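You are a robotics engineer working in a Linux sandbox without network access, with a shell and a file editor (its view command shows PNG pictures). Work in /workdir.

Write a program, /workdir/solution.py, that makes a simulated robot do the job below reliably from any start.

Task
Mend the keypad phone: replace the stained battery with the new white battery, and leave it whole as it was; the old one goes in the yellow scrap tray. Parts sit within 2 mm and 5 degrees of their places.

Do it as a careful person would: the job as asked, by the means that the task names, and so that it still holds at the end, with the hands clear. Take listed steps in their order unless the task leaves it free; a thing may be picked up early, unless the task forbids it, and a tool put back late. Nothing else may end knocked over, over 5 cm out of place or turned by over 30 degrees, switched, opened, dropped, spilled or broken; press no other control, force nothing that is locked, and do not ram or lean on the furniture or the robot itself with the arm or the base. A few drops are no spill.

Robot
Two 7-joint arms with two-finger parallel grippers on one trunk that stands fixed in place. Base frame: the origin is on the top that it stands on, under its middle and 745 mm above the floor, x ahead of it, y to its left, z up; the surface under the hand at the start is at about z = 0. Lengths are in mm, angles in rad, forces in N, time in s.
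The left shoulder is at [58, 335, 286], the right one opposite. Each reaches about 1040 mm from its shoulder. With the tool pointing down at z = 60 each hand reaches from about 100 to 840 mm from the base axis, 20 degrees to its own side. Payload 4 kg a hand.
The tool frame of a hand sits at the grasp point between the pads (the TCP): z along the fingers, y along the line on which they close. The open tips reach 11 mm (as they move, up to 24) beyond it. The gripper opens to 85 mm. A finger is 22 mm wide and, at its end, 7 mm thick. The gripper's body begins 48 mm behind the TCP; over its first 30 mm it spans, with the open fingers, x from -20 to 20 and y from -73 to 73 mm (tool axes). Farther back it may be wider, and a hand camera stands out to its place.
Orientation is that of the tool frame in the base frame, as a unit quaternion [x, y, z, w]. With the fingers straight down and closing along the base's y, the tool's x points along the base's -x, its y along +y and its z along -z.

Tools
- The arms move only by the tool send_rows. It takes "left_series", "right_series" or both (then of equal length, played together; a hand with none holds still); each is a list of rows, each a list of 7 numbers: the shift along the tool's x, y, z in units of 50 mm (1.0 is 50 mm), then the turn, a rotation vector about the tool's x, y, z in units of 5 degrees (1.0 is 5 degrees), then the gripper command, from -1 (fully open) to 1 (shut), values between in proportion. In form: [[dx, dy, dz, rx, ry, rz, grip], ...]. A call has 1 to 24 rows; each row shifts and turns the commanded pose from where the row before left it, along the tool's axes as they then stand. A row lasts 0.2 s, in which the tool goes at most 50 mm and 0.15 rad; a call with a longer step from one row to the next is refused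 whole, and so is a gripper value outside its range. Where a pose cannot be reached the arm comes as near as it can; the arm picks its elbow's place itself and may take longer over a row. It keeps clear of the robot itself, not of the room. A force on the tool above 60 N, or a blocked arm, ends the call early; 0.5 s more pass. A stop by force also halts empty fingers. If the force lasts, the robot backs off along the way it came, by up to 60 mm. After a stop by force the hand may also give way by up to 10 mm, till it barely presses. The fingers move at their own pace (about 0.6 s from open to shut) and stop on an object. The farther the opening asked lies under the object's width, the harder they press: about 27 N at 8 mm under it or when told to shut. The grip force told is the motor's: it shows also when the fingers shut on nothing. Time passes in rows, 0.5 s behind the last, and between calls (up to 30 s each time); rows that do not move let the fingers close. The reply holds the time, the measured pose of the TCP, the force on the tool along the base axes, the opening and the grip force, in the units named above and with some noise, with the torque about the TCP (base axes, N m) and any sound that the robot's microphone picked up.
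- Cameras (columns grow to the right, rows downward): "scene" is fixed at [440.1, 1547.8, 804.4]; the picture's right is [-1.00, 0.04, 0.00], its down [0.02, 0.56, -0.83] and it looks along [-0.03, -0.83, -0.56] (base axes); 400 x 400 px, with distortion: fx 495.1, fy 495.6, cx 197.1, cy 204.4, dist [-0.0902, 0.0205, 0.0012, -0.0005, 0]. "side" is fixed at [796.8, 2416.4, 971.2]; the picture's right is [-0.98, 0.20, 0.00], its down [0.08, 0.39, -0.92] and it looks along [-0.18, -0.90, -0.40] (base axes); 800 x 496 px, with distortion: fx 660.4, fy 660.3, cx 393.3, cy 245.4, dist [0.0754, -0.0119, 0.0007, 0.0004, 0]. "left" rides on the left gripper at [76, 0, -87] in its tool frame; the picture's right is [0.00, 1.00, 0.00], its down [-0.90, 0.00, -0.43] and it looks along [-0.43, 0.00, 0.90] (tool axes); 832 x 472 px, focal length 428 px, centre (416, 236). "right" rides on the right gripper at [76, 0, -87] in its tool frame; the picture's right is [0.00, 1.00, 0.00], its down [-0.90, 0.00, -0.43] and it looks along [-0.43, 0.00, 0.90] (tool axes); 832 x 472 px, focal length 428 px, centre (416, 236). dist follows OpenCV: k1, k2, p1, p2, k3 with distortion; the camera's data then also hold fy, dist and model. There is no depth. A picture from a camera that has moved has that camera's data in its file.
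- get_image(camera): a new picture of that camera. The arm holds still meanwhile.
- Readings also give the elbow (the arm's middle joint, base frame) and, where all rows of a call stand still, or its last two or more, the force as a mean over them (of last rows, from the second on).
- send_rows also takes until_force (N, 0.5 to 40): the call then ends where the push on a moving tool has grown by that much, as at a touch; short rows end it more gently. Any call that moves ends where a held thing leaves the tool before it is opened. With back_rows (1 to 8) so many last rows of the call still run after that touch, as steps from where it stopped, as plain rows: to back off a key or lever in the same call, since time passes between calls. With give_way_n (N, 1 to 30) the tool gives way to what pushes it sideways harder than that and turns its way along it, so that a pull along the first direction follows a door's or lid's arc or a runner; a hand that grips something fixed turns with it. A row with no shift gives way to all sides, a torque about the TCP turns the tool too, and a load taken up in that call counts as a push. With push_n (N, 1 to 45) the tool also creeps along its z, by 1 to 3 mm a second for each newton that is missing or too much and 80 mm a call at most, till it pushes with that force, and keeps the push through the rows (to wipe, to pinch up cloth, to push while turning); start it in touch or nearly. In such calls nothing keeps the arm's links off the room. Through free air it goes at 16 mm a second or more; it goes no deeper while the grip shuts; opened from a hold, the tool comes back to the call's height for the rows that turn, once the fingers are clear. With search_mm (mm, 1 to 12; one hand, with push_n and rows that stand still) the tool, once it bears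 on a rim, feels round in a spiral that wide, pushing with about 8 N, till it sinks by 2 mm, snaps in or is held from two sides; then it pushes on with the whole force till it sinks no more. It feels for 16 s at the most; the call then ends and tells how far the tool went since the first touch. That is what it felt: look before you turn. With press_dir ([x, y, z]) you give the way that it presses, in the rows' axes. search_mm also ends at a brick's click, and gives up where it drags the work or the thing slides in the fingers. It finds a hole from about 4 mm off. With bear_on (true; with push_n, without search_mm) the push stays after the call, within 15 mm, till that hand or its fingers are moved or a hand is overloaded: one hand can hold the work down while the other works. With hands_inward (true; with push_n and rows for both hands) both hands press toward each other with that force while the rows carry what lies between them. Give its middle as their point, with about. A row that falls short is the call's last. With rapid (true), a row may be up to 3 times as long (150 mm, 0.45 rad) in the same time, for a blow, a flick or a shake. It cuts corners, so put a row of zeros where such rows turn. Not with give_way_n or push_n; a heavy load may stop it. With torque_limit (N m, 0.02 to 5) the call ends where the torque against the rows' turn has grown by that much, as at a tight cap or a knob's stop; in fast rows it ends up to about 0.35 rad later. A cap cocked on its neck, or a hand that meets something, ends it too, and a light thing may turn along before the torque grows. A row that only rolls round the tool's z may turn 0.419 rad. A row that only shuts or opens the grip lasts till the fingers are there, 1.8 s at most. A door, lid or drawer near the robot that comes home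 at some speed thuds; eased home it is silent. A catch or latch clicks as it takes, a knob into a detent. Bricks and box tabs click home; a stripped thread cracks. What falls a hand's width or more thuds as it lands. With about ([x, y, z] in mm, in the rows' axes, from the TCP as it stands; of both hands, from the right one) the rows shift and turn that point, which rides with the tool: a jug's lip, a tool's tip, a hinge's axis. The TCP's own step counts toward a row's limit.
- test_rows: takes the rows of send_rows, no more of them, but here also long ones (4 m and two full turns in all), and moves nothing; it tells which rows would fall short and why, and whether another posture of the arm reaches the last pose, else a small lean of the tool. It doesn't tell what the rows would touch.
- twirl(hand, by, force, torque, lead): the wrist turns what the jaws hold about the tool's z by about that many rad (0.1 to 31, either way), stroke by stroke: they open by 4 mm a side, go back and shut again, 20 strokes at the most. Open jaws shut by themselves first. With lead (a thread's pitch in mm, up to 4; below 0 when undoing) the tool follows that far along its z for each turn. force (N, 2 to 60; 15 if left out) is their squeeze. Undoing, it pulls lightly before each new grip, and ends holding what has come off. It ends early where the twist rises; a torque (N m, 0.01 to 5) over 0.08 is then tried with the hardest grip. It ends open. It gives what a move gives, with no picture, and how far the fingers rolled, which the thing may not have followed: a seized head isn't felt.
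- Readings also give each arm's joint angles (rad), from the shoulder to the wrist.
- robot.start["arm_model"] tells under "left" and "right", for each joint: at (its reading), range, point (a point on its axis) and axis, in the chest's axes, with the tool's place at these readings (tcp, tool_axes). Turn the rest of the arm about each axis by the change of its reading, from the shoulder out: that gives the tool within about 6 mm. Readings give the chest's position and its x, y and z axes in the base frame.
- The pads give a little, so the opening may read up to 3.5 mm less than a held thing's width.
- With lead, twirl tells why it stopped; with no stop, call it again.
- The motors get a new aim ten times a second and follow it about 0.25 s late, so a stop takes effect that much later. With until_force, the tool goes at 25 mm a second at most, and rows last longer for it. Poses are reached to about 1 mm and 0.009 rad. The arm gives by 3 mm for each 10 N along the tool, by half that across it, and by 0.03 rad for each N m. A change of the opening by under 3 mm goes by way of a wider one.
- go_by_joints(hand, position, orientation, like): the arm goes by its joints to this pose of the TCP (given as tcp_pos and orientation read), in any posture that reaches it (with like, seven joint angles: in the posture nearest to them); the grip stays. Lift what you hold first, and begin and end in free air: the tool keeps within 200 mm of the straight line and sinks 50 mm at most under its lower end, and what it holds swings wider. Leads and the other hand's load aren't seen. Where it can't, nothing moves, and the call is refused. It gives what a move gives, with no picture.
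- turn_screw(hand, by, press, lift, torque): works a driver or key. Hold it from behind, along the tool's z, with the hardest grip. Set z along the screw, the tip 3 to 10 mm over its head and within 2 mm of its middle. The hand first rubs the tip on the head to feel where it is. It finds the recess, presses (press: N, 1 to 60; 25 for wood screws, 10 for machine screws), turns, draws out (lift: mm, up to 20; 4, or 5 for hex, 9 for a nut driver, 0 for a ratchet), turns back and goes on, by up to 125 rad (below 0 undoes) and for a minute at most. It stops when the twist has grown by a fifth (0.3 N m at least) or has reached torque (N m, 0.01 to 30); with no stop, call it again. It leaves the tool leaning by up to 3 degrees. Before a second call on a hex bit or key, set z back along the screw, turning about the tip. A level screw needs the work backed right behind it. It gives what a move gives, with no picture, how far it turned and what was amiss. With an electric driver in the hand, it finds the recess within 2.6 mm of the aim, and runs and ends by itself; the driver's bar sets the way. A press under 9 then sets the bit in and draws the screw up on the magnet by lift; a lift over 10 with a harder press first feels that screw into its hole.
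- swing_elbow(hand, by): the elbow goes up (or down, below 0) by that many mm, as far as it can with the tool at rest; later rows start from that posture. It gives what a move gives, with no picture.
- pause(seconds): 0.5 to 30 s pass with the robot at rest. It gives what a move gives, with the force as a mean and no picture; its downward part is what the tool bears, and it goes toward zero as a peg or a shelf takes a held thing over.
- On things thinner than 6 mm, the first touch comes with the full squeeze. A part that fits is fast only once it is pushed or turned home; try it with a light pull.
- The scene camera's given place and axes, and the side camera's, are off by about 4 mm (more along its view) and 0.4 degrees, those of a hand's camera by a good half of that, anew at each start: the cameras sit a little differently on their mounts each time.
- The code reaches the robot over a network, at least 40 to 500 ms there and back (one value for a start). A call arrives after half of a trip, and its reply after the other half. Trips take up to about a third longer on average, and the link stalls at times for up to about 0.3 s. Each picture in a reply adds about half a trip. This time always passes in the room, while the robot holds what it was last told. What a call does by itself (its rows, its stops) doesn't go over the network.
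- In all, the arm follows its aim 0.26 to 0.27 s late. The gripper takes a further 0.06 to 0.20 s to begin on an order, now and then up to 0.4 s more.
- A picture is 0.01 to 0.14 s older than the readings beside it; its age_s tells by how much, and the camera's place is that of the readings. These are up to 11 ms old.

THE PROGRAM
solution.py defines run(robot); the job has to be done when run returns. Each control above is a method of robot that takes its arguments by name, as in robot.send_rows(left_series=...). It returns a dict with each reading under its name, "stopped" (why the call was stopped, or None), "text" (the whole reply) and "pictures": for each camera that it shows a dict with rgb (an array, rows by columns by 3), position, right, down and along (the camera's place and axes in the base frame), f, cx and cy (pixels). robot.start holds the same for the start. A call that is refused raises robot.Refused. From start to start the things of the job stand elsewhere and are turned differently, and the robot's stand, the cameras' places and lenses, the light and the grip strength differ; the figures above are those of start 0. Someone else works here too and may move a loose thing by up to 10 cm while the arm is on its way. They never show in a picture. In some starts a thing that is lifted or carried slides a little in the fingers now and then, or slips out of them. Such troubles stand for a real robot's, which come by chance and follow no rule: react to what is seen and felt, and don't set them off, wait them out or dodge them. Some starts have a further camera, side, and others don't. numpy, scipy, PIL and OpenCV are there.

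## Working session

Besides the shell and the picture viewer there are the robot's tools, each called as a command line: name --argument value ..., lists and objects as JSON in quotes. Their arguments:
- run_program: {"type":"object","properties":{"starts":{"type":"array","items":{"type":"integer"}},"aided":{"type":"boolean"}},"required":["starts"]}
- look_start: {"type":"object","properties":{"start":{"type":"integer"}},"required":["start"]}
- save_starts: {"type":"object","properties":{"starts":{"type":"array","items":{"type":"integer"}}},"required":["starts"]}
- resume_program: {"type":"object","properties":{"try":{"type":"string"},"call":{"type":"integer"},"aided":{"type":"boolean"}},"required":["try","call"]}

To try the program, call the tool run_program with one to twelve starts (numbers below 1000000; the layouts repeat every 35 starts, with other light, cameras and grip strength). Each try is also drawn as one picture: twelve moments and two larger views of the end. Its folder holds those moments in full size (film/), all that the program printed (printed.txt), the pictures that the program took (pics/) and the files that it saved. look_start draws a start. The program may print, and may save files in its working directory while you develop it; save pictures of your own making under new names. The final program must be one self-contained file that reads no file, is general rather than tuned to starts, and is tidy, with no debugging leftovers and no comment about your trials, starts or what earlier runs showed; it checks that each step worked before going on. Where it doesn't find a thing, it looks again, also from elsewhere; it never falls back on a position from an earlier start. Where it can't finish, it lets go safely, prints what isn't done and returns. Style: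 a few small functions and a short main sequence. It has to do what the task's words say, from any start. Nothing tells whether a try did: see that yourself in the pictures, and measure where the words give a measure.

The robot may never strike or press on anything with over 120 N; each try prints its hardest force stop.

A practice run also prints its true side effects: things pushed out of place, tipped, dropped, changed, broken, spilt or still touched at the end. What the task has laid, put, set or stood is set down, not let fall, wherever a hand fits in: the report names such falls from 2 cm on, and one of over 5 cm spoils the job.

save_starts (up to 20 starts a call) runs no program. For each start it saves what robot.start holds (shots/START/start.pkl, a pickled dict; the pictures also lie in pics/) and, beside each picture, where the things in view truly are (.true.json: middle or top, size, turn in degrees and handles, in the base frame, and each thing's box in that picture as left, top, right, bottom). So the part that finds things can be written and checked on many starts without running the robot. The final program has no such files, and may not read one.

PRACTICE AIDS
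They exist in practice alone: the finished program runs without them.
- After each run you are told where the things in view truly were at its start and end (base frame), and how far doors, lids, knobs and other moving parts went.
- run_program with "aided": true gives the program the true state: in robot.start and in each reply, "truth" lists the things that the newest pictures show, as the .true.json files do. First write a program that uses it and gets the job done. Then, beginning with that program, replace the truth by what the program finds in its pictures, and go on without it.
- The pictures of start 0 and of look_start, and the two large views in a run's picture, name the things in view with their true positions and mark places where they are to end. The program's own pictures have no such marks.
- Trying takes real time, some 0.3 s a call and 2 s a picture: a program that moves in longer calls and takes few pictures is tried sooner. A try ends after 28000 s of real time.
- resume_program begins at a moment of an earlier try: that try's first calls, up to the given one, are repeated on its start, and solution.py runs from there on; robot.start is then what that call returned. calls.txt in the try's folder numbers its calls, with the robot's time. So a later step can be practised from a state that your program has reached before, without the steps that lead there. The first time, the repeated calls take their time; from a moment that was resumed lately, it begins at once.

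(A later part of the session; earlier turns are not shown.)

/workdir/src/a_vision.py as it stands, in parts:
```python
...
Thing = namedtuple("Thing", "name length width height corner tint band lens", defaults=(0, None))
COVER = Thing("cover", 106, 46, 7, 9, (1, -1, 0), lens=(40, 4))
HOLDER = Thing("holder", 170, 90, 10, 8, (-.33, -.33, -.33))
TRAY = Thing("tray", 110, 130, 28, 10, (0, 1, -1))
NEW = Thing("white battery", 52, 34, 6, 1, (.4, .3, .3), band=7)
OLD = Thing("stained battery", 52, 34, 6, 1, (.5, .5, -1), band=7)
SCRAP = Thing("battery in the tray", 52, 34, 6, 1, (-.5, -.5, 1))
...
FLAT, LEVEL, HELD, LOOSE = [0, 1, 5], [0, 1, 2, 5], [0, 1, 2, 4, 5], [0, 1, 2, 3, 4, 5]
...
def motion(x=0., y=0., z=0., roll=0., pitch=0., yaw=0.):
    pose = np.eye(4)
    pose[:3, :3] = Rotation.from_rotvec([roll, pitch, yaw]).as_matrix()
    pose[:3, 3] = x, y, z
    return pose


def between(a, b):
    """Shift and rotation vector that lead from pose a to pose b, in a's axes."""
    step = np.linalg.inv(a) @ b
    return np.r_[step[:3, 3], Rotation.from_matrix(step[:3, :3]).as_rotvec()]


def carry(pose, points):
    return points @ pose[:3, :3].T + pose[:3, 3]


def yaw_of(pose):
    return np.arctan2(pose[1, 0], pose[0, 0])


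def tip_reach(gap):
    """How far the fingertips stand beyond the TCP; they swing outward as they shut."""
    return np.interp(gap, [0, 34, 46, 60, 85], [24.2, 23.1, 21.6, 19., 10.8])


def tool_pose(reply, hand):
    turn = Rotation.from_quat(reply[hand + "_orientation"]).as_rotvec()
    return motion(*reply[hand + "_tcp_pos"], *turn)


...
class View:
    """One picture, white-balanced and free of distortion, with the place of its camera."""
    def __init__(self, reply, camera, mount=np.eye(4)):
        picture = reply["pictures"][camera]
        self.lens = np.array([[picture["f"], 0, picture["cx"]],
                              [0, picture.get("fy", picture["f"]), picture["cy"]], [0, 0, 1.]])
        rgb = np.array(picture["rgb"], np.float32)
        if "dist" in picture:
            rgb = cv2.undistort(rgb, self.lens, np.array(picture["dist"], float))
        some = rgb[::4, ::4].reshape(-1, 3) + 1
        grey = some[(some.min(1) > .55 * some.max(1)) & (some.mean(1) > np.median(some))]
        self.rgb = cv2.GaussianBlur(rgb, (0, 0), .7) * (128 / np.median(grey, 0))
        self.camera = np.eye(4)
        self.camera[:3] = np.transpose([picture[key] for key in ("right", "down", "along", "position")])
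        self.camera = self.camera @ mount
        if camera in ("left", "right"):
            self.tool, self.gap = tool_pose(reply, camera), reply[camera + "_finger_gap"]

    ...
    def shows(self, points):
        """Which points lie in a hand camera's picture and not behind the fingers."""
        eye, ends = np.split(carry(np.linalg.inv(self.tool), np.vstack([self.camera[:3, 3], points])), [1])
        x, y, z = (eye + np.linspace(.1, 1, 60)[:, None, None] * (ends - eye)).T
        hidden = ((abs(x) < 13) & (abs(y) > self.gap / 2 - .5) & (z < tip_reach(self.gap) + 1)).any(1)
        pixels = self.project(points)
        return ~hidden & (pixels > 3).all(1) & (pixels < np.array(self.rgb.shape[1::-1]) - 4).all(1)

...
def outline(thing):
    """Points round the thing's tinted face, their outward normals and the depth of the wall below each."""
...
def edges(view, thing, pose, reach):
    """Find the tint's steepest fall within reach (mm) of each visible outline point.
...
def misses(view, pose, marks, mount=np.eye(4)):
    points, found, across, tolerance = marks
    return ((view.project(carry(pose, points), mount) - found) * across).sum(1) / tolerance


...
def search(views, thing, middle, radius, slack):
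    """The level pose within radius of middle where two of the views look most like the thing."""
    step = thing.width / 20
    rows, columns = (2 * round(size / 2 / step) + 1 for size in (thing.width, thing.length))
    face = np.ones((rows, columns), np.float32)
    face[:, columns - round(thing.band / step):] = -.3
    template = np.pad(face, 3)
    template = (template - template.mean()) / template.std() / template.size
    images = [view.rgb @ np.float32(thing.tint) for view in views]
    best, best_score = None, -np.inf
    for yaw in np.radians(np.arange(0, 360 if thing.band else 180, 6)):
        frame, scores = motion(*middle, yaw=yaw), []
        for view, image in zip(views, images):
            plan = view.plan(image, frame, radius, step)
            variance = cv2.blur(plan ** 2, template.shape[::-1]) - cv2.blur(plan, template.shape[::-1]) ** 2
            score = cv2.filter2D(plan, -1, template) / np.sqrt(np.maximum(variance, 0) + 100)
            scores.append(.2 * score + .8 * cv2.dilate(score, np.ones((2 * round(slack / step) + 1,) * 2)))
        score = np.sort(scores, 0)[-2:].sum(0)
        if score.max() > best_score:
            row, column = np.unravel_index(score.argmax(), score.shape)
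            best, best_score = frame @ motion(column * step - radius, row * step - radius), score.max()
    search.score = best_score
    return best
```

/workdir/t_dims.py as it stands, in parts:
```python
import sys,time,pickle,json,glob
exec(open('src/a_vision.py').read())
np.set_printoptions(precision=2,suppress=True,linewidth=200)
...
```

View /workdir/v1.png

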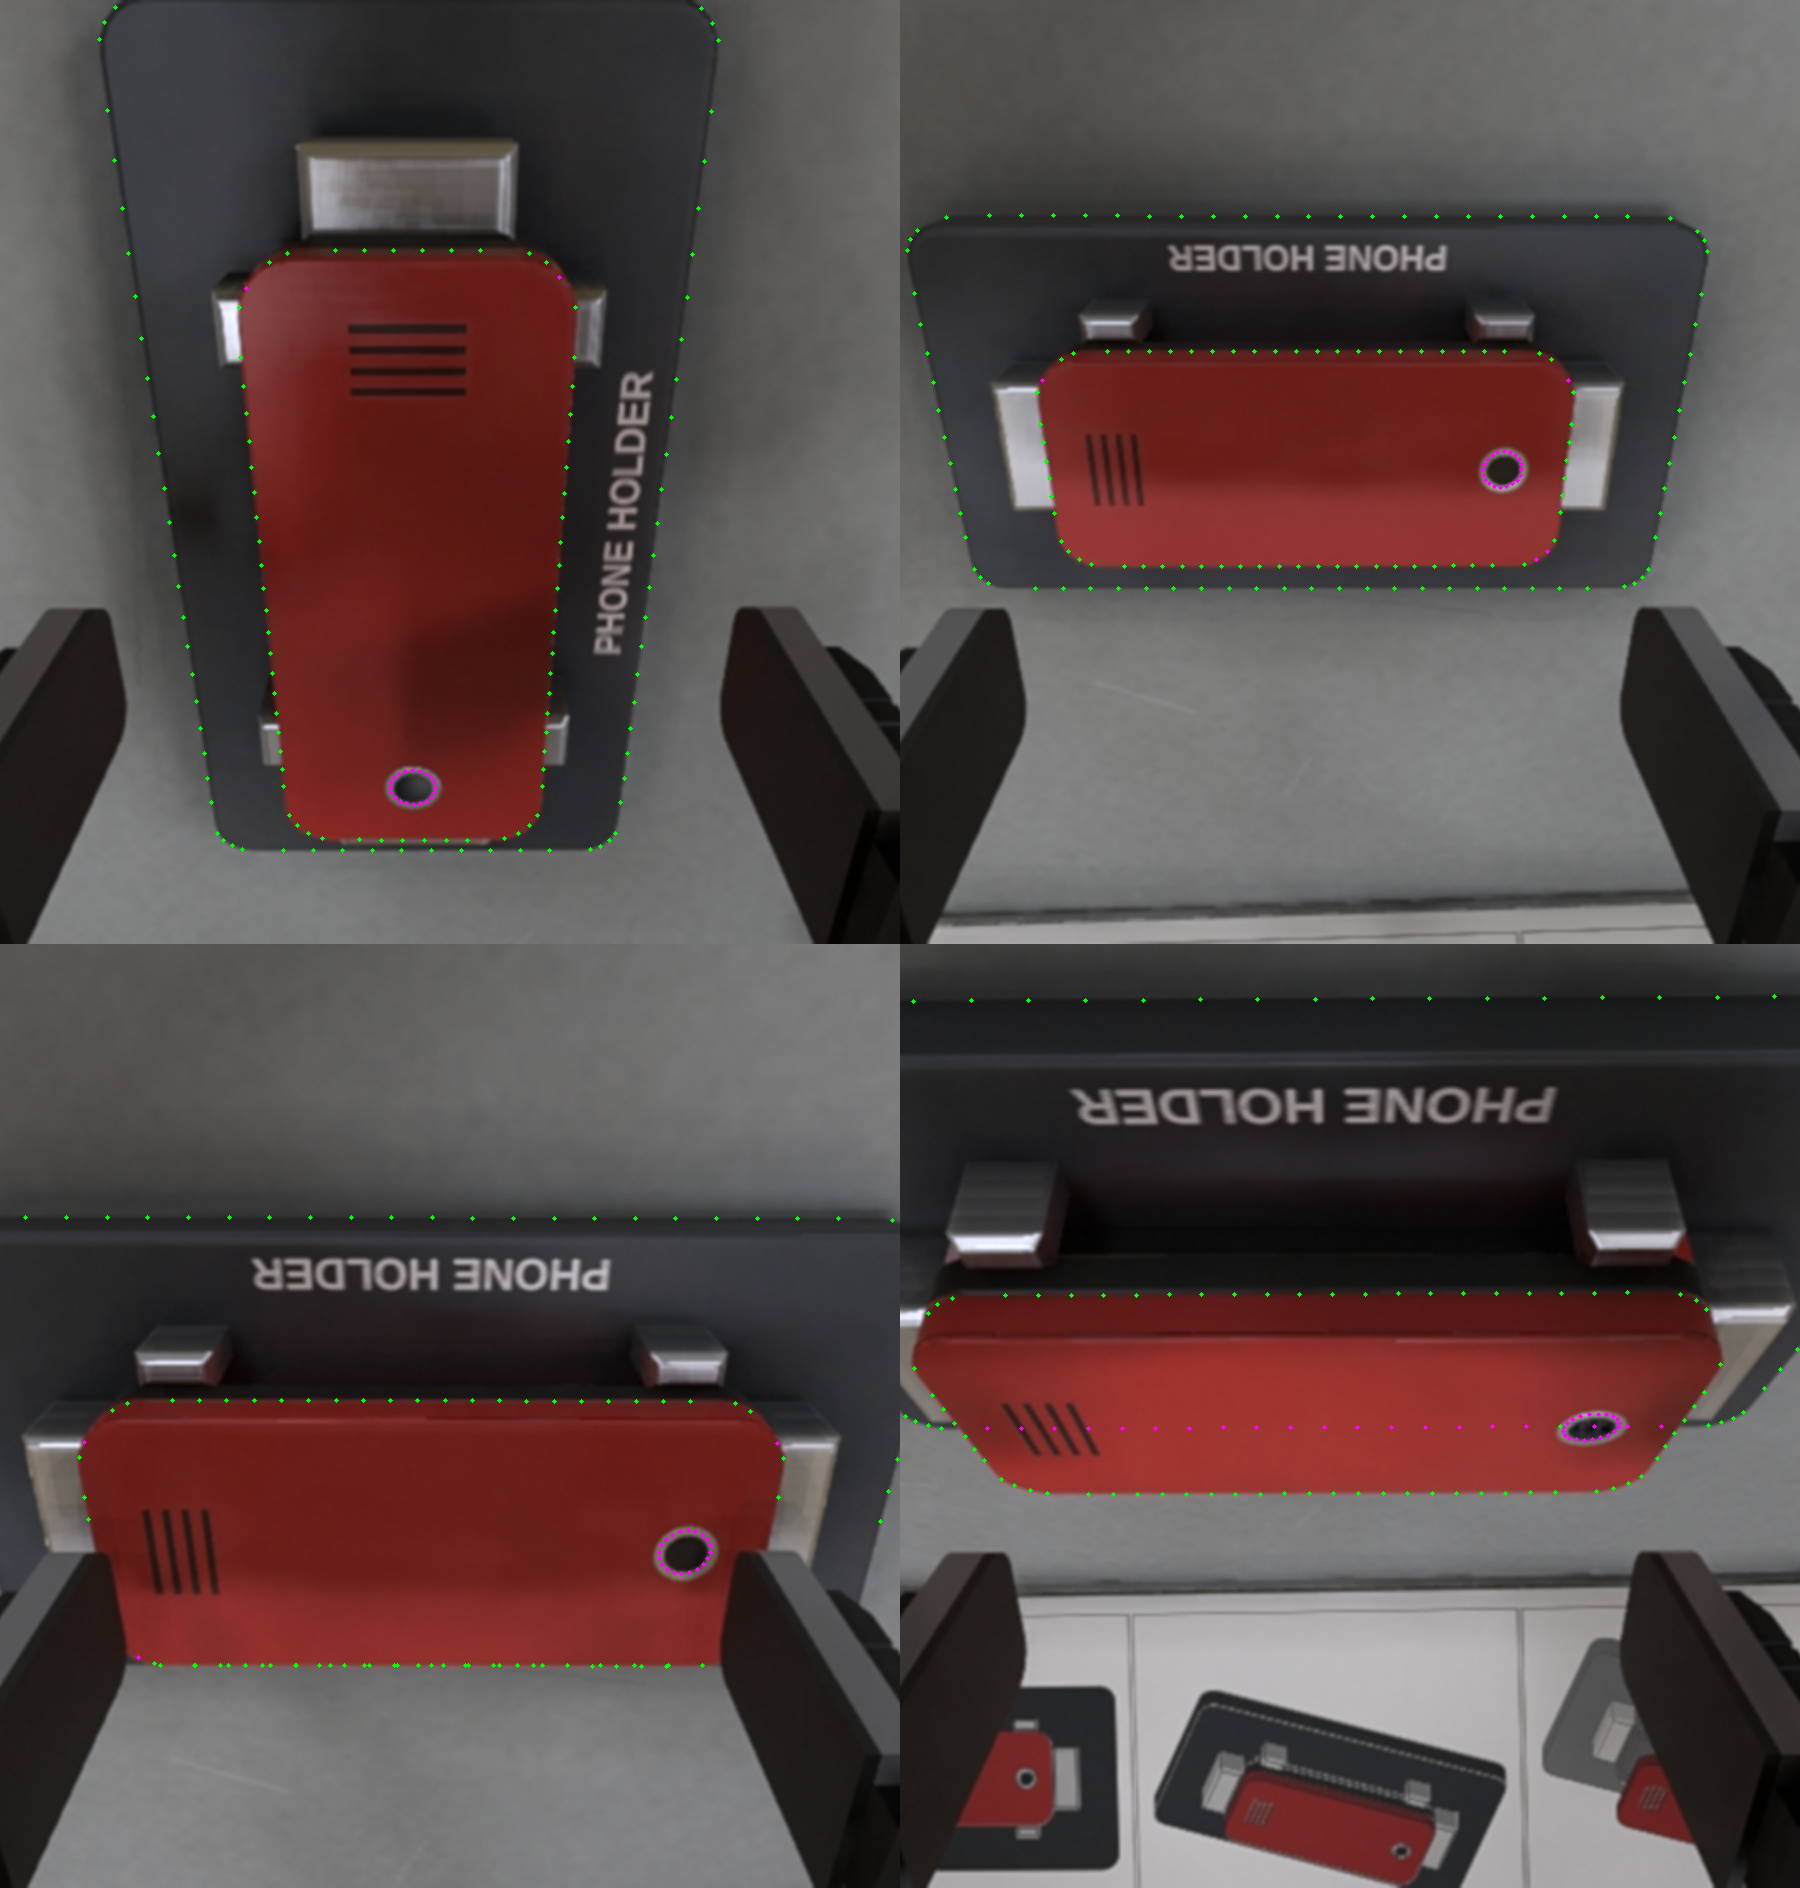

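```bash
cd /workdir; python3 - <<'E'
s=open('src/a_vision.py').read()
s=s.replace('Thing("cover", 106, 46, 7, 9, (1, -1, 0), lens=(40, 4))','Thing("cover", 106, 46, 7, 8, (1, -1, 0), lens=(40, 4.9))')
s=s.replace('Thing("holder", 170, 90, 10, 8,','Thing("holder", 170, 90, 13, 8,')
s=s.replace('band=7)','band=7.1)')
s=s.replace('    search.score = best_score\n','')
s=s.replace('step = thing.width / 20\n','step = max(thing.width / 20, radius / 250)\n')
open('src/a_vision.py','w').write(s)
E
cat > src/b_job.py <<'E'


def tilt_of(pose):
    return np.arccos(np.clip(pose[2, 2], -1, 1))


def levelled(pose):
    return motion(*pose[:3, 3], yaw=yaw_of(pose))


def raised(pose, by):
    return motion(z=by) @ pose


def measure(views, thing, guess):
    """The thing's pose near the guess, or None where the views don't show it there."""
    pose, match = fit(views, thing, levelled(guess) if tilt_of(guess) < .1 else guess, LEVEL)
    if match < .9 or tilt_of(pose) > 0.01:
        tipped, tipped_match = fit(views, thing, pose, LOOSE)
        if tilt_of(tipped) < .04:
            pose, match = fit(views, thing, levelled(tipped), LEVEL, (2, 1))
        elif tipped_match > match + .05 or tilt_of(pose) > .01:
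            pose, match = tipped, tipped_match
    off = between(guess, pose)
    return pose if match > .65 and tilt_of(pose) < .7 and np.linalg.norm(off[:2]) < 25 else None


def recognise(views, thing, middle, radius):
    """The thing's pose within radius of middle if two views agree on it, else None."""
    guess = search(views, thing, middle, radius, 4)
    views = [view for view in views if view.shows(carry(guess, outline(thing)[0])).mean() > .7]
    if len(views) < 2:
        return None
    if thing.lens:
        guess, _ = fit(views, thing, guess, LEVEL)
        guess = max(guess, guess @ motion(yaw=np.pi), key=lambda g: fit(views, thing, g, LEVEL, (2, 1))[1])
    pose = measure(views, thing, guess)
    return pose if pose is not None and abs(pose[2, 3] - middle[2]) < 45 else None


def calibrate(views, things, poses):
    """The hand camera's offset from its given place, and the things' poses, from views taken all round."""
    mount = np.eye(4)
    for reach in (8, 4, 2, 1, 1):
        marks = [[edges(view, thing, pose, reach) for view in views] for thing, pose in zip(things, poses)]

        def moved(change):
            return (motion(*change[:3], *change[3:6] * .01),
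                    [pose @ motion(*c[:3], yaw=c[3] * .02) for pose, c in zip(poses, change[6:].reshape(-1, 4))])

        def residuals(change):
            offset, tried = moved(change)
            return np.concatenate([misses(view, pose, mark, offset) for pose, seen in zip(tried, marks)
                                   for view, mark in zip(views, seen)] + [.1 * change])

        change = least_squares(residuals, np.zeros(6 + 4 * len(things)), loss="cauchy", f_scale=reach / 2, ftol=1e-4).x
        offset, poses = moved(change)
        mount = mount @ offset
        for view in views:
            view.camera = view.camera @ offset
    return mount, poses


def free_spot(views, holder, shoulder):
    """A pose on the bare table, beside the holder, with room for the cover and the fingers."""
    step, radius = 2, 300
    frame = raised(holder, -HOLDER.height)
    x, y = np.meshgrid(*[np.arange(-radius, radius + 1, step)] * 2)
    beside = (np.maximum(abs(x) - HOLDER.length / 2, abs(y) - HOLDER.width / 2) // 15 == 1)
    bare = np.zeros(x.shape, bool)
    for view in views:
        plan = np.log(view.plan(view.rgb, frame, radius, step) + 5)
        off = plan - np.median(plan[beside], 0)
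        relief = cv2.morphologyEx(plan.mean(2), cv2.MORPH_GRADIENT, np.ones((3, 3)))
        plain = (np.ptp(off, axis=2) < .22) & (abs(off.mean(2)) < .5) & (relief < .12)
        _, patches = cv2.connectedComponents(plain.astype(np.uint8), connectivity=4)
        bare |= plain & (patches == np.bincount(patches[beside & plain], minlength=1).argmax())
    room = step * cv2.distanceTransform(np.pad(bare, 1).astype(np.uint8), cv2.DIST_L2, 5)[1:-1, 1:-1]
    room = cv2.erode(room, np.ones((1, 31)))
    inward = carry(np.linalg.inv(frame), shoulder[None])[0]
    worth = np.minimum(room, 70) - .05 * np.hypot(x, y) - .03 * np.hypot(x - inward[0], y - inward[1])
    best = worth.argmax()
    if room.flat[best] < 38:
        raise Unfinished("found no free place on the table for the cover")
    return frame @ motion(x.flat[best], y.flat[best], COVER.height)


# ---------------------------------------------------------------- moving

class Unfinished(Exception):
    """A step that could not be done."""


class Arm:
    """One arm with its gripper and camera."""

    def __init__(self, robot, hand):
        self.robot, self.hand = robot, hand
        self.shoulder = np.add(robot.start["chest position"], robot.start["arm_model"][hand]["point"][1])
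        self.mount, self.opening, self.heard = np.eye(4), 85, []
        self.read(robot.start)
        self.aim = self.pose

    def read(self, reply):
        self.pose, self.gap = tool_pose(reply, self.hand), reply[self.hand + "_finger_gap"]
        self.heard += [line for line in reply["text"].splitlines() if line.startswith("heard")]
        return reply

    def look(self):
        return View(self.read(self.robot.get_image(camera=self.hand)), self.hand, self.mount)

    def send(self, steps, **options):
        rows = [[*map(float, step / ([50] * 3 + [np.radians(5)] * 3)), 1 - 2 * self.opening / 85] for step in steps]
        return self.read(self.robot.send_rows(**{self.hand + "_series": rows}, **options))["stopped"]

    def open_to(self, opening):
        self.opening = opening
        if self.send([np.zeros(6)]):
            self.aim = self.pose

    def holds(self, thing):
        return self.opening < thing.width and abs(self.gap - thing.width) < 4

    def outward(self, place):
        return np.arctan2(*(place - self.shoulder)[1::-1])

    def reaches(self, pose):
        return np.linalg.norm(pose[:3, 3] - WRIST * pose[:3, 2] - self.shoulder) < ARM_REACH

    def path(self, goal, pace):
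        """Poses on the straight way to the goal; the wrist turns the way round that its range allows."""
        def heading(pose):
            outward = self.outward(pose[:3, 3])
            return outward + (yaw_of(pose) - outward + np.pi) % (2 * np.pi) - np.pi

        turn, shift = heading(goal) - heading(self.aim), goal[:3, 3] - self.aim[:3, 3]
        lean = between(self.aim, motion(yaw=-turn) @ goal)[3:]
        count = int(max(np.linalg.norm(shift) / pace, (abs(turn) + np.linalg.norm(lean)) / .14)) + 1
        start = motion(*-self.aim[:3, 3]) @ self.aim
        return [motion(*self.aim[:3, 3] + t * shift, yaw=t * turn) @ start @ motion(0, 0, 0, *t * lean)
                for t in np.linspace(0, 1, count + 1)]

    def move(self, goal, pace=35, **options):
        """Go straight to the goal at pace mm a row; False if the arm was stopped on the way."""
        path = self.path(goal, pace)
        steps = [between(a, b) for a, b in zip(path, path[1:])]
        for first in range(0, len(steps), 24):
            if self.send(steps[first:first + 24], **options):
                self.aim = self.pose
                return False
        # The joints stick a little; after a slow move, the next one makes up half of what is left.
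        self.aim = goal @ motion(*between(goal, self.pose) / 2) if pace < 5 else goal
        return True

    def travel(self, goal, pace=35):
        """Go to the goal with the level part of the way at the greater of the two heights."""
        rise = goal[2, 3] - self.aim[2, 3]
        corner = raised(self.aim, rise) if rise > 0 else raised(goal, -rise)
        return (abs(rise) < 3 or self.move(corner, pace)) and self.move(goal, pace)

    def feel(self, goal, force=3, pace=1.5):
        """Creep to the goal; False if something was touched first."""
        return self.move(goal, pace, until_force=force)

    def settle(self, goal):
        for _ in range(5):
            if np.abs(between(goal, self.pose)[:3]).max() < .7 or not self.feel(goal, 5):
                break
        return np.abs(between(goal, self.pose)[:3]).max() < 2


def pointing_down(pose, pitch=0.):
    """The tool pose at this place with its camera toward the pose's x; pitch leans the wrist away from it."""
    return pose @ motion(pitch=-pitch) @ motion(roll=np.pi)


def grip_pose(arm, thing, pose):
    """Where the tool grips the thing's long sides, leaning as far as it must to reach."""
    side = np.sign(np.cos(yaw_of(pose) - arm.outward(pose[:3, 3])))
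    for lean in np.radians(np.arange(0, 41, 2)):
        tips = motion(-side * min(20 * lean, 8), 0, TIP_CLEARANCE - thing.height + 11 * np.sin(lean))
        grip = pointing_down(pose @ tips, side * lean) @ motion(z=-tip_reach(thing.width))
        if arm.reaches(raised(grip, 50)):
            break
    return grip


# ---------------------------------------------------------------- the job

class Job:
    """The repair, with what is known of the bench so far."""

    def __init__(self, robot):
        views = [View(robot.start, camera) for camera in robot.start["pictures"]]
        self.guess = search(views, COVER, (450, 0, 38), 900, 12)
        self.arm = Arm(robot, "left" if self.guess[1, 3] > 0 else "right")

    def viewpoints(self, middle):
        """Tool poses to look from: straight up from where the hand is, then round about the middle."""
        arm = self.arm
        x, y, z = arm.aim[:3, 3]
        for height in np.arange(z + 60, OVERVIEW, 70):
            yield pointing_down(motion(x, y, height, yaw=yaw_of(arm.aim)), .35)
        frame = motion(*middle[:2], OVERVIEW, yaw=arm.outward(middle))
        for ahead, aside in ((-60, 0), (40, 0), (-10, 90), (-10, -90), (-160, 90), (-160, -90), (130, 90), (130, -90)):
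            place = frame @ motion(ahead, aside)
            while not arm.reaches(pointing_down(place, .35)):
                place = motion(*.05 * (arm.shoulder - place[:3, 3])[:2]) @ place
            yield pointing_down(place, .35)

    def find(self, thing, middle, radius=180):
        views = []
        for viewpoint in self.viewpoints(middle):
            self.arm.travel(viewpoint)
            views = views[-2:] + [self.arm.look()]
            pose = recognise(views, thing, middle, radius) if len(views) > 1 else None
            if pose is not None:
                return pose
        raise Unfinished(f"could not find the {thing.name}")

    def survey(self):
        """Find the phone, the tray and the new battery, and true up the hand camera on the phone."""
        arm, middle = self.arm, self.guess[:3, 3]
        arm.move(raised(arm.aim, max(0, OVERVIEW - arm.aim[2, 3])))
        for _ in range(3):
            cover = levelled(self.find(COVER, middle, 350))
            views = []
            for height, turn, pitch in ((120, 0, .4), (85, .9, 0), (85, -.9, 0), (70, 0, -.25), (60, 0, .1)):
                arm.travel(pointing_down(cover @ motion(z=height, yaw=turn), pitch))
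                views.append(arm.look())
            mount, poses = calibrate(views, (COVER, HOLDER), (cover, raised(cover, -25)))
            if fit(views, COVER, poses[0], FLAT, (1,))[1] > .7 and np.abs(mount[:3, 3]).max() < 12:
                break
        else:
            raise Unfinished("could not measure the phone")
        arm.mount = arm.mount @ mount
        self.cover, self.holder = poses
        self.cover_seat = np.linalg.inv(self.holder) @ self.cover
        self.table = self.holder[2, 3] - HOLDER.height
        views = []
        for ahead in (70, 0, -100):
            arm.travel(pointing_down(motion(*self.cover[:2, 3], OVERVIEW, yaw=yaw_of(self.cover)) @ motion(ahead), .35))
            views.append(arm.look())
        self.spot = free_spot(views, self.holder, arm.shoulder)
        self.tray, self.new = (self.sight(views, thing, height) for thing, height in ((TRAY, 28), (NEW, 19)))

    def sight(self, views, thing, height):
        middle = np.r_[self.holder[:2, 3], self.table + height]
        pose = recognise(views, thing, middle, 400)
        return self.find(thing, middle, 450) if pose is None else pose

    def find_again(self, thing, pose):
        return self.find(thing, np.r_[pose[:2, 3], self.table + max(thing.height, 20)])

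    def close_in(self, thing, pose):
        """Bring the open fingers round the thing, looking on the way; its pose, or None if it isn't there."""
        arm, views = self.arm, []
        arm.travel(raised(grip_pose(arm, thing, pose), 50))
        for height in (14, 0):
            views.append(arm.look())
            seen = measure(views, thing, pose)
            if seen is None or (height == 0 and np.linalg.norm(between(pose, seen)[:2]) > 3):
                return None
            pose = seen
            if not arm.feel(raised(grip_pose(arm, thing, pose), height), 4, 4.5 if height else 2.5):
                break
        if not arm.settle(grip_pose(arm, thing, pose)):
            return None
        seen = measure([arm.look()], thing, pose)
        return pose if seen is not None and np.linalg.norm(between(pose, seen)[:2]) < 3 else None

    def pick(self, thing, pose):
        """Take the thing and lift it just over the phone's height; returns its pose in the tool's frame."""
        arm = self.arm
        for attempt in range(6):
            arm.open_to(thing.width + (14, 8)[attempt % 3 == 2])
            seen = self.close_in(thing, pose)
            if seen is not None:
                arm.open_to(thing.width - SQUEEZE)
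                held = np.linalg.inv(arm.pose) @ seen
                if arm.holds(thing):
                    arm.feel(raised(arm.aim, 7), 20, 2)
                    arm.move(raised(arm.aim, max(3, self.carry_height(thing) - (arm.aim @ held)[2, 3])), 12)
                if arm.holds(thing):
                    return held
                arm.open_to(thing.width + 14)
            arm.move(raised(arm.aim, 15), 10)
            pose = self.find_again(thing, pose)
        raise Unfinished(f"could not pick up the {thing.name}")

    def carry_height(self, thing):
        return (self.holder @ self.cover_seat)[2, 3] + 9 + thing.height

    def bring(self, thing, held, place):
        """Carry the held thing to over the place; False if it was lost on the way."""
        goal = raised(place, self.carry_height(thing) - place[2, 3]) @ np.linalg.inv(held)
        for _ in range(2):
            if self.arm.holds(thing) and self.arm.travel(goal, 20):
                break
        return self.arm.holds(thing)

    def set_down(self, thing, goal):
        """Lower the tool toward the goal till the thing bears on something, and let go."""
        arm = self.arm
        if arm.aim[2, 3] < goal[2, 3] + 10 or arm.feel(raised(goal, 7), 3, 4.5):
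            arm.feel(raised(goal, -8))
        self.let_go(thing)

    def let_go(self, thing):
        self.arm.open_to(thing.width + 12)
        self.arm.move(raised(self.arm.aim, 40), 15)

    def track_holder(self, view):
        pose, match = fit([view], HOLDER, self.holder, FLAT, (4, 2, 1))
        if match > .45:
            self.holder = pose
        else:
            pose = levelled(self.find(HOLDER, self.holder[:3, 3]))
            pose = min(pose, pose @ motion(yaw=np.pi), key=lambda p: abs(between(self.holder, p)[5]))
            self.holder = raised(pose, self.holder[2, 3] - pose[2, 3])
        return match > .45

    def in_hand(self, view, thing, held):
        """The held thing's pose in the tool's frame as the view shows it, since it may have slid."""
        guesses = (view.tool @ held @ motion(x, pitch=pitch) for x in (0, -10, 10) for pitch in (0, -.25, .25))
        best, best_match = view.tool @ held, .5
        for guess in guesses:
            pose, match = fit([view], thing, guess, HELD)
            if match > best_match:
                best, best_match = pose, match
            if match > .85:
                break
        return np.linalg.inv(view.tool) @ best

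    def insert(self, thing, held, seat):
        """Lower the held thing into its seat (a pose in the holder's frame), press it home and let go."""
        arm = self.arm
        if not self.bring(thing, held, self.holder @ seat):
            return
        for nudge in NUDGES:
            view = arm.look()
            if not arm.holds(thing):
                return
            held = self.in_hand(view, thing, held)
            if not self.track_holder(view):
                self.bring(thing, held, self.holder @ seat)
                continue
            goal = self.holder @ seat @ motion(*nudge) @ np.linalg.inv(held)
            arm.feel(raised(goal, 10), 3, 2.5) and arm.feel(raised(goal, 7.5)) and arm.feel(raised(goal, -2), 3, 1)
            if arm.pose[2, 3] - goal[2, 3] < 3.4:
                arm.feel(raised(goal, -7), 12, 1)
                break
            arm.move(raised(arm.aim, 6), 2)
        if arm.holds(thing):
            self.set_down(thing, arm.aim)

    def is_seated(self, thing, seat):
        view = self.arm.look()
        pose = measure([view], thing, self.holder @ seat) if self.track_holder(view) else None
        if pose is None:
            return False
        off = between(self.holder @ seat, pose)
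        return np.linalg.norm(off[:2]) < 1.8 and off[2] < 1.8 and np.linalg.norm(off[3:]) < .04

    def transfer(self, thing, pose, put):
        """Pick the thing and put it, anew from wherever it ends up, till put says that it is in place."""
        for _ in range(5):
            held = self.pick(thing, pose)
            if put(held):
                return
            self.arm.open_to(85)
            pose = self.find_again(thing, self.arm.pose @ held)
        raise Unfinished(f"could not put the {thing.name} in its place")

    def lay_cover_aside(self, held):
        if not self.bring(COVER, held, self.spot):
            return False
        self.set_down(COVER, self.spot @ np.linalg.inv(held))
        self.cover = measure([self.arm.look()], COVER, self.spot)
        return self.cover is not None

    def over_tray(self, held):
        """The old battery's pose on the tray's floor, once the hand has carried it there and seen the tray."""
        for _ in range(4):
            place = motion(*self.tray[:2, 3], self.table + 4 + OLD.height, yaw=yaw_of(self.arm.aim @ held))
            if not self.bring(OLD, held, place):
                return None
            seen, match = fit([self.arm.look()], TRAY, self.tray, FLAT)
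            if match > .5 and np.linalg.norm(between(self.tray, seen)[:2]) < 8:
                return place
            self.tray = levelled(self.find_again(TRAY, self.tray))
        raise Unfinished("could not bring the stained battery over the tray")

    def scrap_old(self, held):
        arm = self.arm
        place = self.over_tray(held)
        if place is not None:
            self.set_down(OLD, place @ np.linalg.inv(held))
        arm.open_to(85)
        views = []
        for height in (100, 150):
            arm.travel(pointing_down(motion(*self.tray[:2, 3], self.table + height, yaw=yaw_of(arm.aim)), .2))
            views.append(arm.look())
        pose = recognise(views, SCRAP, np.r_[self.tray[:2, 3], self.table + 10], 80)
        tray = measure(views, TRAY, self.tray)
        if pose is None or tray is None:
            return False
        return (np.abs(between(tray, pose)[:2]) < [TRAY.length / 2 - 15, TRAY.width / 2 - 15]).all()

    def fit_new(self, held):
        self.insert(NEW, held, self.cover_seat @ BAY)
        return self.is_seated(NEW, self.cover_seat @ BAY)

    def fit_cover(self, held):
        self.arm.heard.clear()
        self.insert(COVER, held, self.cover_seat)
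        latch = [sound for sound in self.arm.heard if "snap" in sound or "pop" in sound]
        return bool(latch) and latch[-1].rfind("snap") > latch[-1].rfind("pop") and self.is_seated(COVER, self.cover_seat)

    def withdraw(self):
        """Set down whatever is still held and take the hand clear."""
        arm = self.arm
        for thing in (COVER, NEW):
            if arm.holds(thing):
                self.set_down(thing, raised(arm.aim, 25 - arm.aim[2, 3]))
        arm.move(raised(arm.aim, max(0, 180 - arm.aim[2, 3])))
        arm.open_to(85)


def run(robot):
    job = Job(robot)
    steps = [("find the phone and the parts", job.survey),
             ("take the cover off", lambda: job.transfer(COVER, job.cover, job.lay_cover_aside)),
             ("put the stained battery in the tray",
              lambda: job.transfer(OLD, job.holder @ job.cover_seat @ BAY, job.scrap_old)),
             ("fit the white battery", lambda: job.transfer(NEW, job.new, job.fit_new)),
             ("snap the cover on", lambda: job.transfer(COVER, job.cover, job.fit_cover))]
    try:
        while steps:
            steps[0][1]()
            print("done:", steps.pop(0)[0])
    except (Unfinished, robot.Refused) as reason:
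        print(f"stopped: {reason}; not done: " + ", ".join(name for name, _ in steps))
    job.withdraw()
E
python3 - <<'E'
s=open('/workdir/src/b_job.py').read()
s=s.replace('''# ---------------------------------------------------------------- moving
''','''# ---------------------------------------------------------------- moving

BAY = motion(-9.5, 0, -1.4)     # the battery's top in the frame of the closed cover
OVERVIEW = 320                  # TCP height at which the hand clears everything on the bench
WRIST, ARM_REACH = 310, 715     # TCP to wrist; the most from shoulder to wrist
TIP_CLEARANCE = 1.4             # fingertips over a gripped thing's underside
SQUEEZE = 12                    # opening asked under a thing's width, for the full grip
NUDGES = [(0, 0)] * 3 + [(.8, 0), (-.8, 0), (0, .8), (0, -.8), (1.5, 0), (-1.5, 0), (0, 0)]

''')
open('/workdir/src/b_job.py','w').write(s)
E
cat > src/z_dev.py <<'E'


# ================= development logging (not part of the final program)
import pickle as _pk, time as _tm, traceback as _tb, sys as _sys
np.set_printoptions(precision=2, suppress=True, linewidth=220)
def _show(p):
    return None if p is None else np.r_[p[:3,3], np.degrees(Rotation.from_matrix(p[:3,:3]).as_euler('xyz'))]
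_N = {'call': 0, 'truth': {}}
_NAMES = {'cover':'red battery cover','holder':'iron phone holder','tray':'scrap tray','white battery':'white battery','stained battery':'stained battery','battery in the tray':'stained battery'}
def _tr(thing):
    t = _N['truth'].get(_NAMES[thing.name])
    return '' if t is None else f"TRUE {t['centre']} {t.get('yaw')} {t.get('tilt')}"
_read = Arm.read
def _read2(self, reply):
    r = _read(self, reply)
    self.last = reply
    for t in reply.get('truth') or []:
        if 'centre' in t: _N['truth'][t['name']] = t
    return r
Arm.read = _read2
def _who():
    return '<'.join(f.name for f in _tb.extract_stack()[::-1] if not f.name.startswith('_') and f.name not in ('<lambda>','run','transfer','<genexpr>','<module>','main'))[:60]
_send = Arm.send
def _send2(self, steps, **o):
    r = _send(self, steps, **o); _N['call'] += 1
    ex = [l[:110] for l in self.last['text'].split('\n') if not l.startswith(('left','right','chest','time','stops so far'))]
    print(f"  {_N['call']} t{self.last['time']} {_who()} n{len(steps)}", _show(self.pose), 'f', self.last[self.hand+'_contact_force'], 'gap', self.gap, 'j7', self.last[self.hand+'_joint angles'][6], ex or '')
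    return r
Arm.send = _send2
_look = Arm.look
def _look2(self):
    v = _look(self); _N['call'] += 1; v.n = _N['call']
    r = self.last
    _pk.dump({'reply': {k: r[k] for k in r if k != 'pictures'}, 'pic': {k: x for k, x in r['pictures'][self.hand].items() if k != 'rgb'}, 'mount': self.mount, 'hand': self.hand, 'who': _who()}, open(f"v{_N['call']:03d}.pkl", 'wb'))
    print(f"  {_N['call']} t{r['time']} LOOK {_who()}")
    return v
Arm.look = _look2
_fit = fit
def fit(views, thing, pose, free, *a):
    p, m = _fit(views, thing, pose, free, *a)
    print(f"     FIT {thing.name} {[getattr(v,'n',0) for v in views]} free{len(free)} match {m:.2f}", _show(p), _tr(thing))
    return p, m
_cal = calibrate
def calibrate(*a):
    m, ps = _cal(*a); print('     CAL', _show(m), [_show(p) for p in ps]); return m, ps
_spot = free_spot
def free_spot(v, h, s):
    p = _spot(v, h, s); print('     SPOT', _show(p), between(h, p)[:2]); return p
_inh = Job.in_hand
def _inh2(self, view, thing, held):
    h = _inh(self, view, thing, held); print('     INHAND', thing.name, _show(h @ motion(roll=np.pi)), 'was', _show(held @ motion(roll=np.pi))); return h
Job.in_hand = _inh2
_seat = Job.is_seated
def _seat2(self, thing, seat):
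    r = _seat(self, thing, seat); print('     SEATED', thing.name, r, _show(self.holder @ seat)); return r
Job.is_seated = _seat2
E
cat > build.sh <<'E'
#!/bin/bash
cd /workdir
if [ "$1" = final ]; then cat src/a_vision.py src/b_job.py > solution.py; else cat src/a_vision.py src/b_job.py src/z_dev.py > solution.py; fi
python3 -c "import ast;ast.parse(open('solution.py').read())" && wc -l solution.py
E
chmod +x build.sh; ./build.sh
```

```text
703 solution.py
```

run_program --starts '[0,6]' --aided true

```text
start 0: the program crashed; ended at 17 s after 4 calls; force stops 0; side effects: none; picture: runs/010_start0/film.png
truly, at the start (base frame, mm): white battery middle [460.0, 722.0, 16.0], turned -108.0 degrees; keypad phone middle [463.0, 520.0, 30.0], turned -135.0 degrees; red battery cover middle [463.0, 520.0, 35.0], turned -135.0 degrees; yellow scrap tray top [325.0, 396.0, 4.0], turned -135.0 degrees; iron phone holder middle [463.0, 520.0, 15.0], turned -135.0 degrees; battery rest middle [460.0, 722.0, 7.0], turned -108.0 degrees; scrap tray middle [325.0, 396.0, 14.0], turned -135.0 degrees; battery leaflet middle [657.0, 329.0, 133.0], turned -132.0 degrees
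truly, at the end (base frame, mm): white battery middle [460.0, 722.0, 16.0], turned -108.0 degrees; keypad phone middle [463.0, 520.0, 30.0], turned -135.0 degrees; red battery cover middle [463.0, 520.0, 35.0], turned -135.0 degrees; yellow scrap tray top [325.0, 396.0, 4.0], turned -135.0 degrees; iron phone holder middle [463.0, 520.0, 15.0], turned -135.0 degrees; scrap tray middle [325.0, 396.0, 14.0], turned -135.0 degrees; battery leaflet middle [657.0, 329.0, 133.0], turned -132.0 degrees; battery rest middle [460.0, 722.0, 7.0], turned -108.0 degrees
  1 t10.2 move<survey n1 [383.6 571.6 343.3 180.    0.  180. ] f [0.1, 0.3, -0.2] gap 85.1 j7 -2.4 
  2 t15.4 move<travel<find<survey n22 [ 408.7   496.    344.5  -179.71  -19.97   24.32] f [0.1, 0.4, 0.1] gap 85.1 j7 0.009 
  3 t16.4 move<travel<find<survey n1 [ 409.1   496.4   320.4  -179.87  -19.95   24.61] f [-0.9, 0.3, -0.1] gap 85.1 j7 0.012 
Traceback (most recent call last):
  File "solution.py", line 643, in run
    steps[0][1]()
    ~~~~~~~~~~~^^
  File "solution.py", line 429, in survey
    cover = levelled(self.find(COVER, middle, 350))
                     ~~~~~~~~~^^^^^^^^^^^^^^^^^^^^
  File "solution.py", line 418, in find
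    views = views[-2:] + [self.arm.look()]
                          ~~~~~~~~~~~~~^^
  File "solution.py", line 679, in _look2
    v = _look(self); _N['call'] += 1; v.n = _N['call']
  File "solution.py", line 313, in look
    return View(self.read(self.robot.get_image(camera=self.hand)), self.hand, self.mount)
                ~~~~~~~~~^^^^^^^^^^^^^^^^^^^^^^^^^^^^^^^^^^^^^^^^
  File "solution.py", line 662, in _read2
    r = _read(self, reply)
  File "solution.py", line 308, in read
    self.pose, self.gap = tool_pose(reply, self.hand), reply[self.hand + "_finger_gap"]
                          ~~~~~~~~~^^^^^^^^^^^^^^^^^^
  File "solution.py", line 56, in tool_pose
    turn = Rotation.from_quat(reply[hand + "_orientation"]).as_rotvec()
                              ~~~~~^^^^^^^^^^^^^^^^^^^^^^^
KeyError: 'left_orientation'

start 6: the program crashed; ended at 16 s after 3 calls; force stops 0; side effects: none; picture: runs/010_start6/film.png
truly, at the start (base frame, mm): white battery middle [813.0, -454.0, 16.0], turned 125.0 degrees; keypad phone middle [626.0, -428.0, 30.0], turned 135.0 degrees; red battery cover middle [626.0, -428.0, 35.0], turned 135.0 degrees; yellow scrap tray top [502.0, -290.0, 4.0], turned 135.0 degrees; battery leaflet middle [457.0, -624.0, 133.0], turned 115.0 degrees; scrap tray middle [502.0, -290.0, 14.0], turned 135.0 degrees; iron phone holder middle [626.0, -428.0, 15.0], turned 135.0 degrees
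truly, at the end (base frame, mm): white battery middle [813.0, -454.0, 16.0], turned 125.0 degrees; keypad phone middle [626.0, -428.0, 30.0], turned 135.0 degrees; red battery cover middle [626.0, -428.0, 35.0], turned 135.0 degrees; yellow scrap tray top [502.0, -290.0, 4.0], turned 135.0 degrees; scrap tray middle [502.0, -290.0, 14.0], turned 135.0 degrees; iron phone holder middle [626.0, -428.0, 15.0], turned 135.0 degrees; battery leaflet middle [457.0, -624.0, 133.0], turned 115.0 degrees; battery rest middle [813.0, -454.0, 7.0], turned 125.0 degrees
  1 t10.2 move<survey n1 [ 436.4  -610.8   320.2  -179.89    0.11 -179.89] f [-0.1, 0.2, 0.3] gap 85.0 j7 -2.414 
  2 t15.8 move<travel<find<survey n24 [ 564.5  -415.7   318.5   179.84  -20.11   -8.94] f [-0.3, 0.4, -0.2] gap 85.0 j7 -0.117 
Traceback (most recent call last):
  File "solution.py", line 643, in run
    steps[0][1]()
    ~~~~~~~~~~~^^
  File "solution.py", line 429, in survey
    cover = levelled(self.find(COVER, middle, 350))
                     ~~~~~~~~~^^^^^^^^^^^^^^^^^^^^
  File "solution.py", line 418, in find
    views = views[-2:] + [self.arm.look()]
                          ~~~~~~~~~~~~~^^
  File "solution.py", line 679, in _look2
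    v = _look(self); _N['call'] += 1; v.n = _N['call']
  File "solution.py", line 313, in look
    return View(self.read(self.robot.get_image(camera=self.hand)), self.hand, self.mount)
                ~~~~~~~~~^^^^^^^^^^^^^^^^^^^^^^^^^^^^^^^^^^^^^^^^
  File "solution.py", line 662, in _read2
    r = _read(self, reply)
  File "solution.py", line 308, in read
    self.pose, self.gap = tool_pose(reply, self.hand), reply[self.hand + "_finger_gap"]
                          ~~~~~~~~~^^^^^^^^^^^^^^^^^^
  File "solution.py", line 56, in tool_pose
    turn = Rotation.from_quat(reply[hand + "_orientation"]).as_rotvec()
                              ~~~~~^^^^^^^^^^^^^^^^^^^^^^^
KeyError: 'right_orientation'
```

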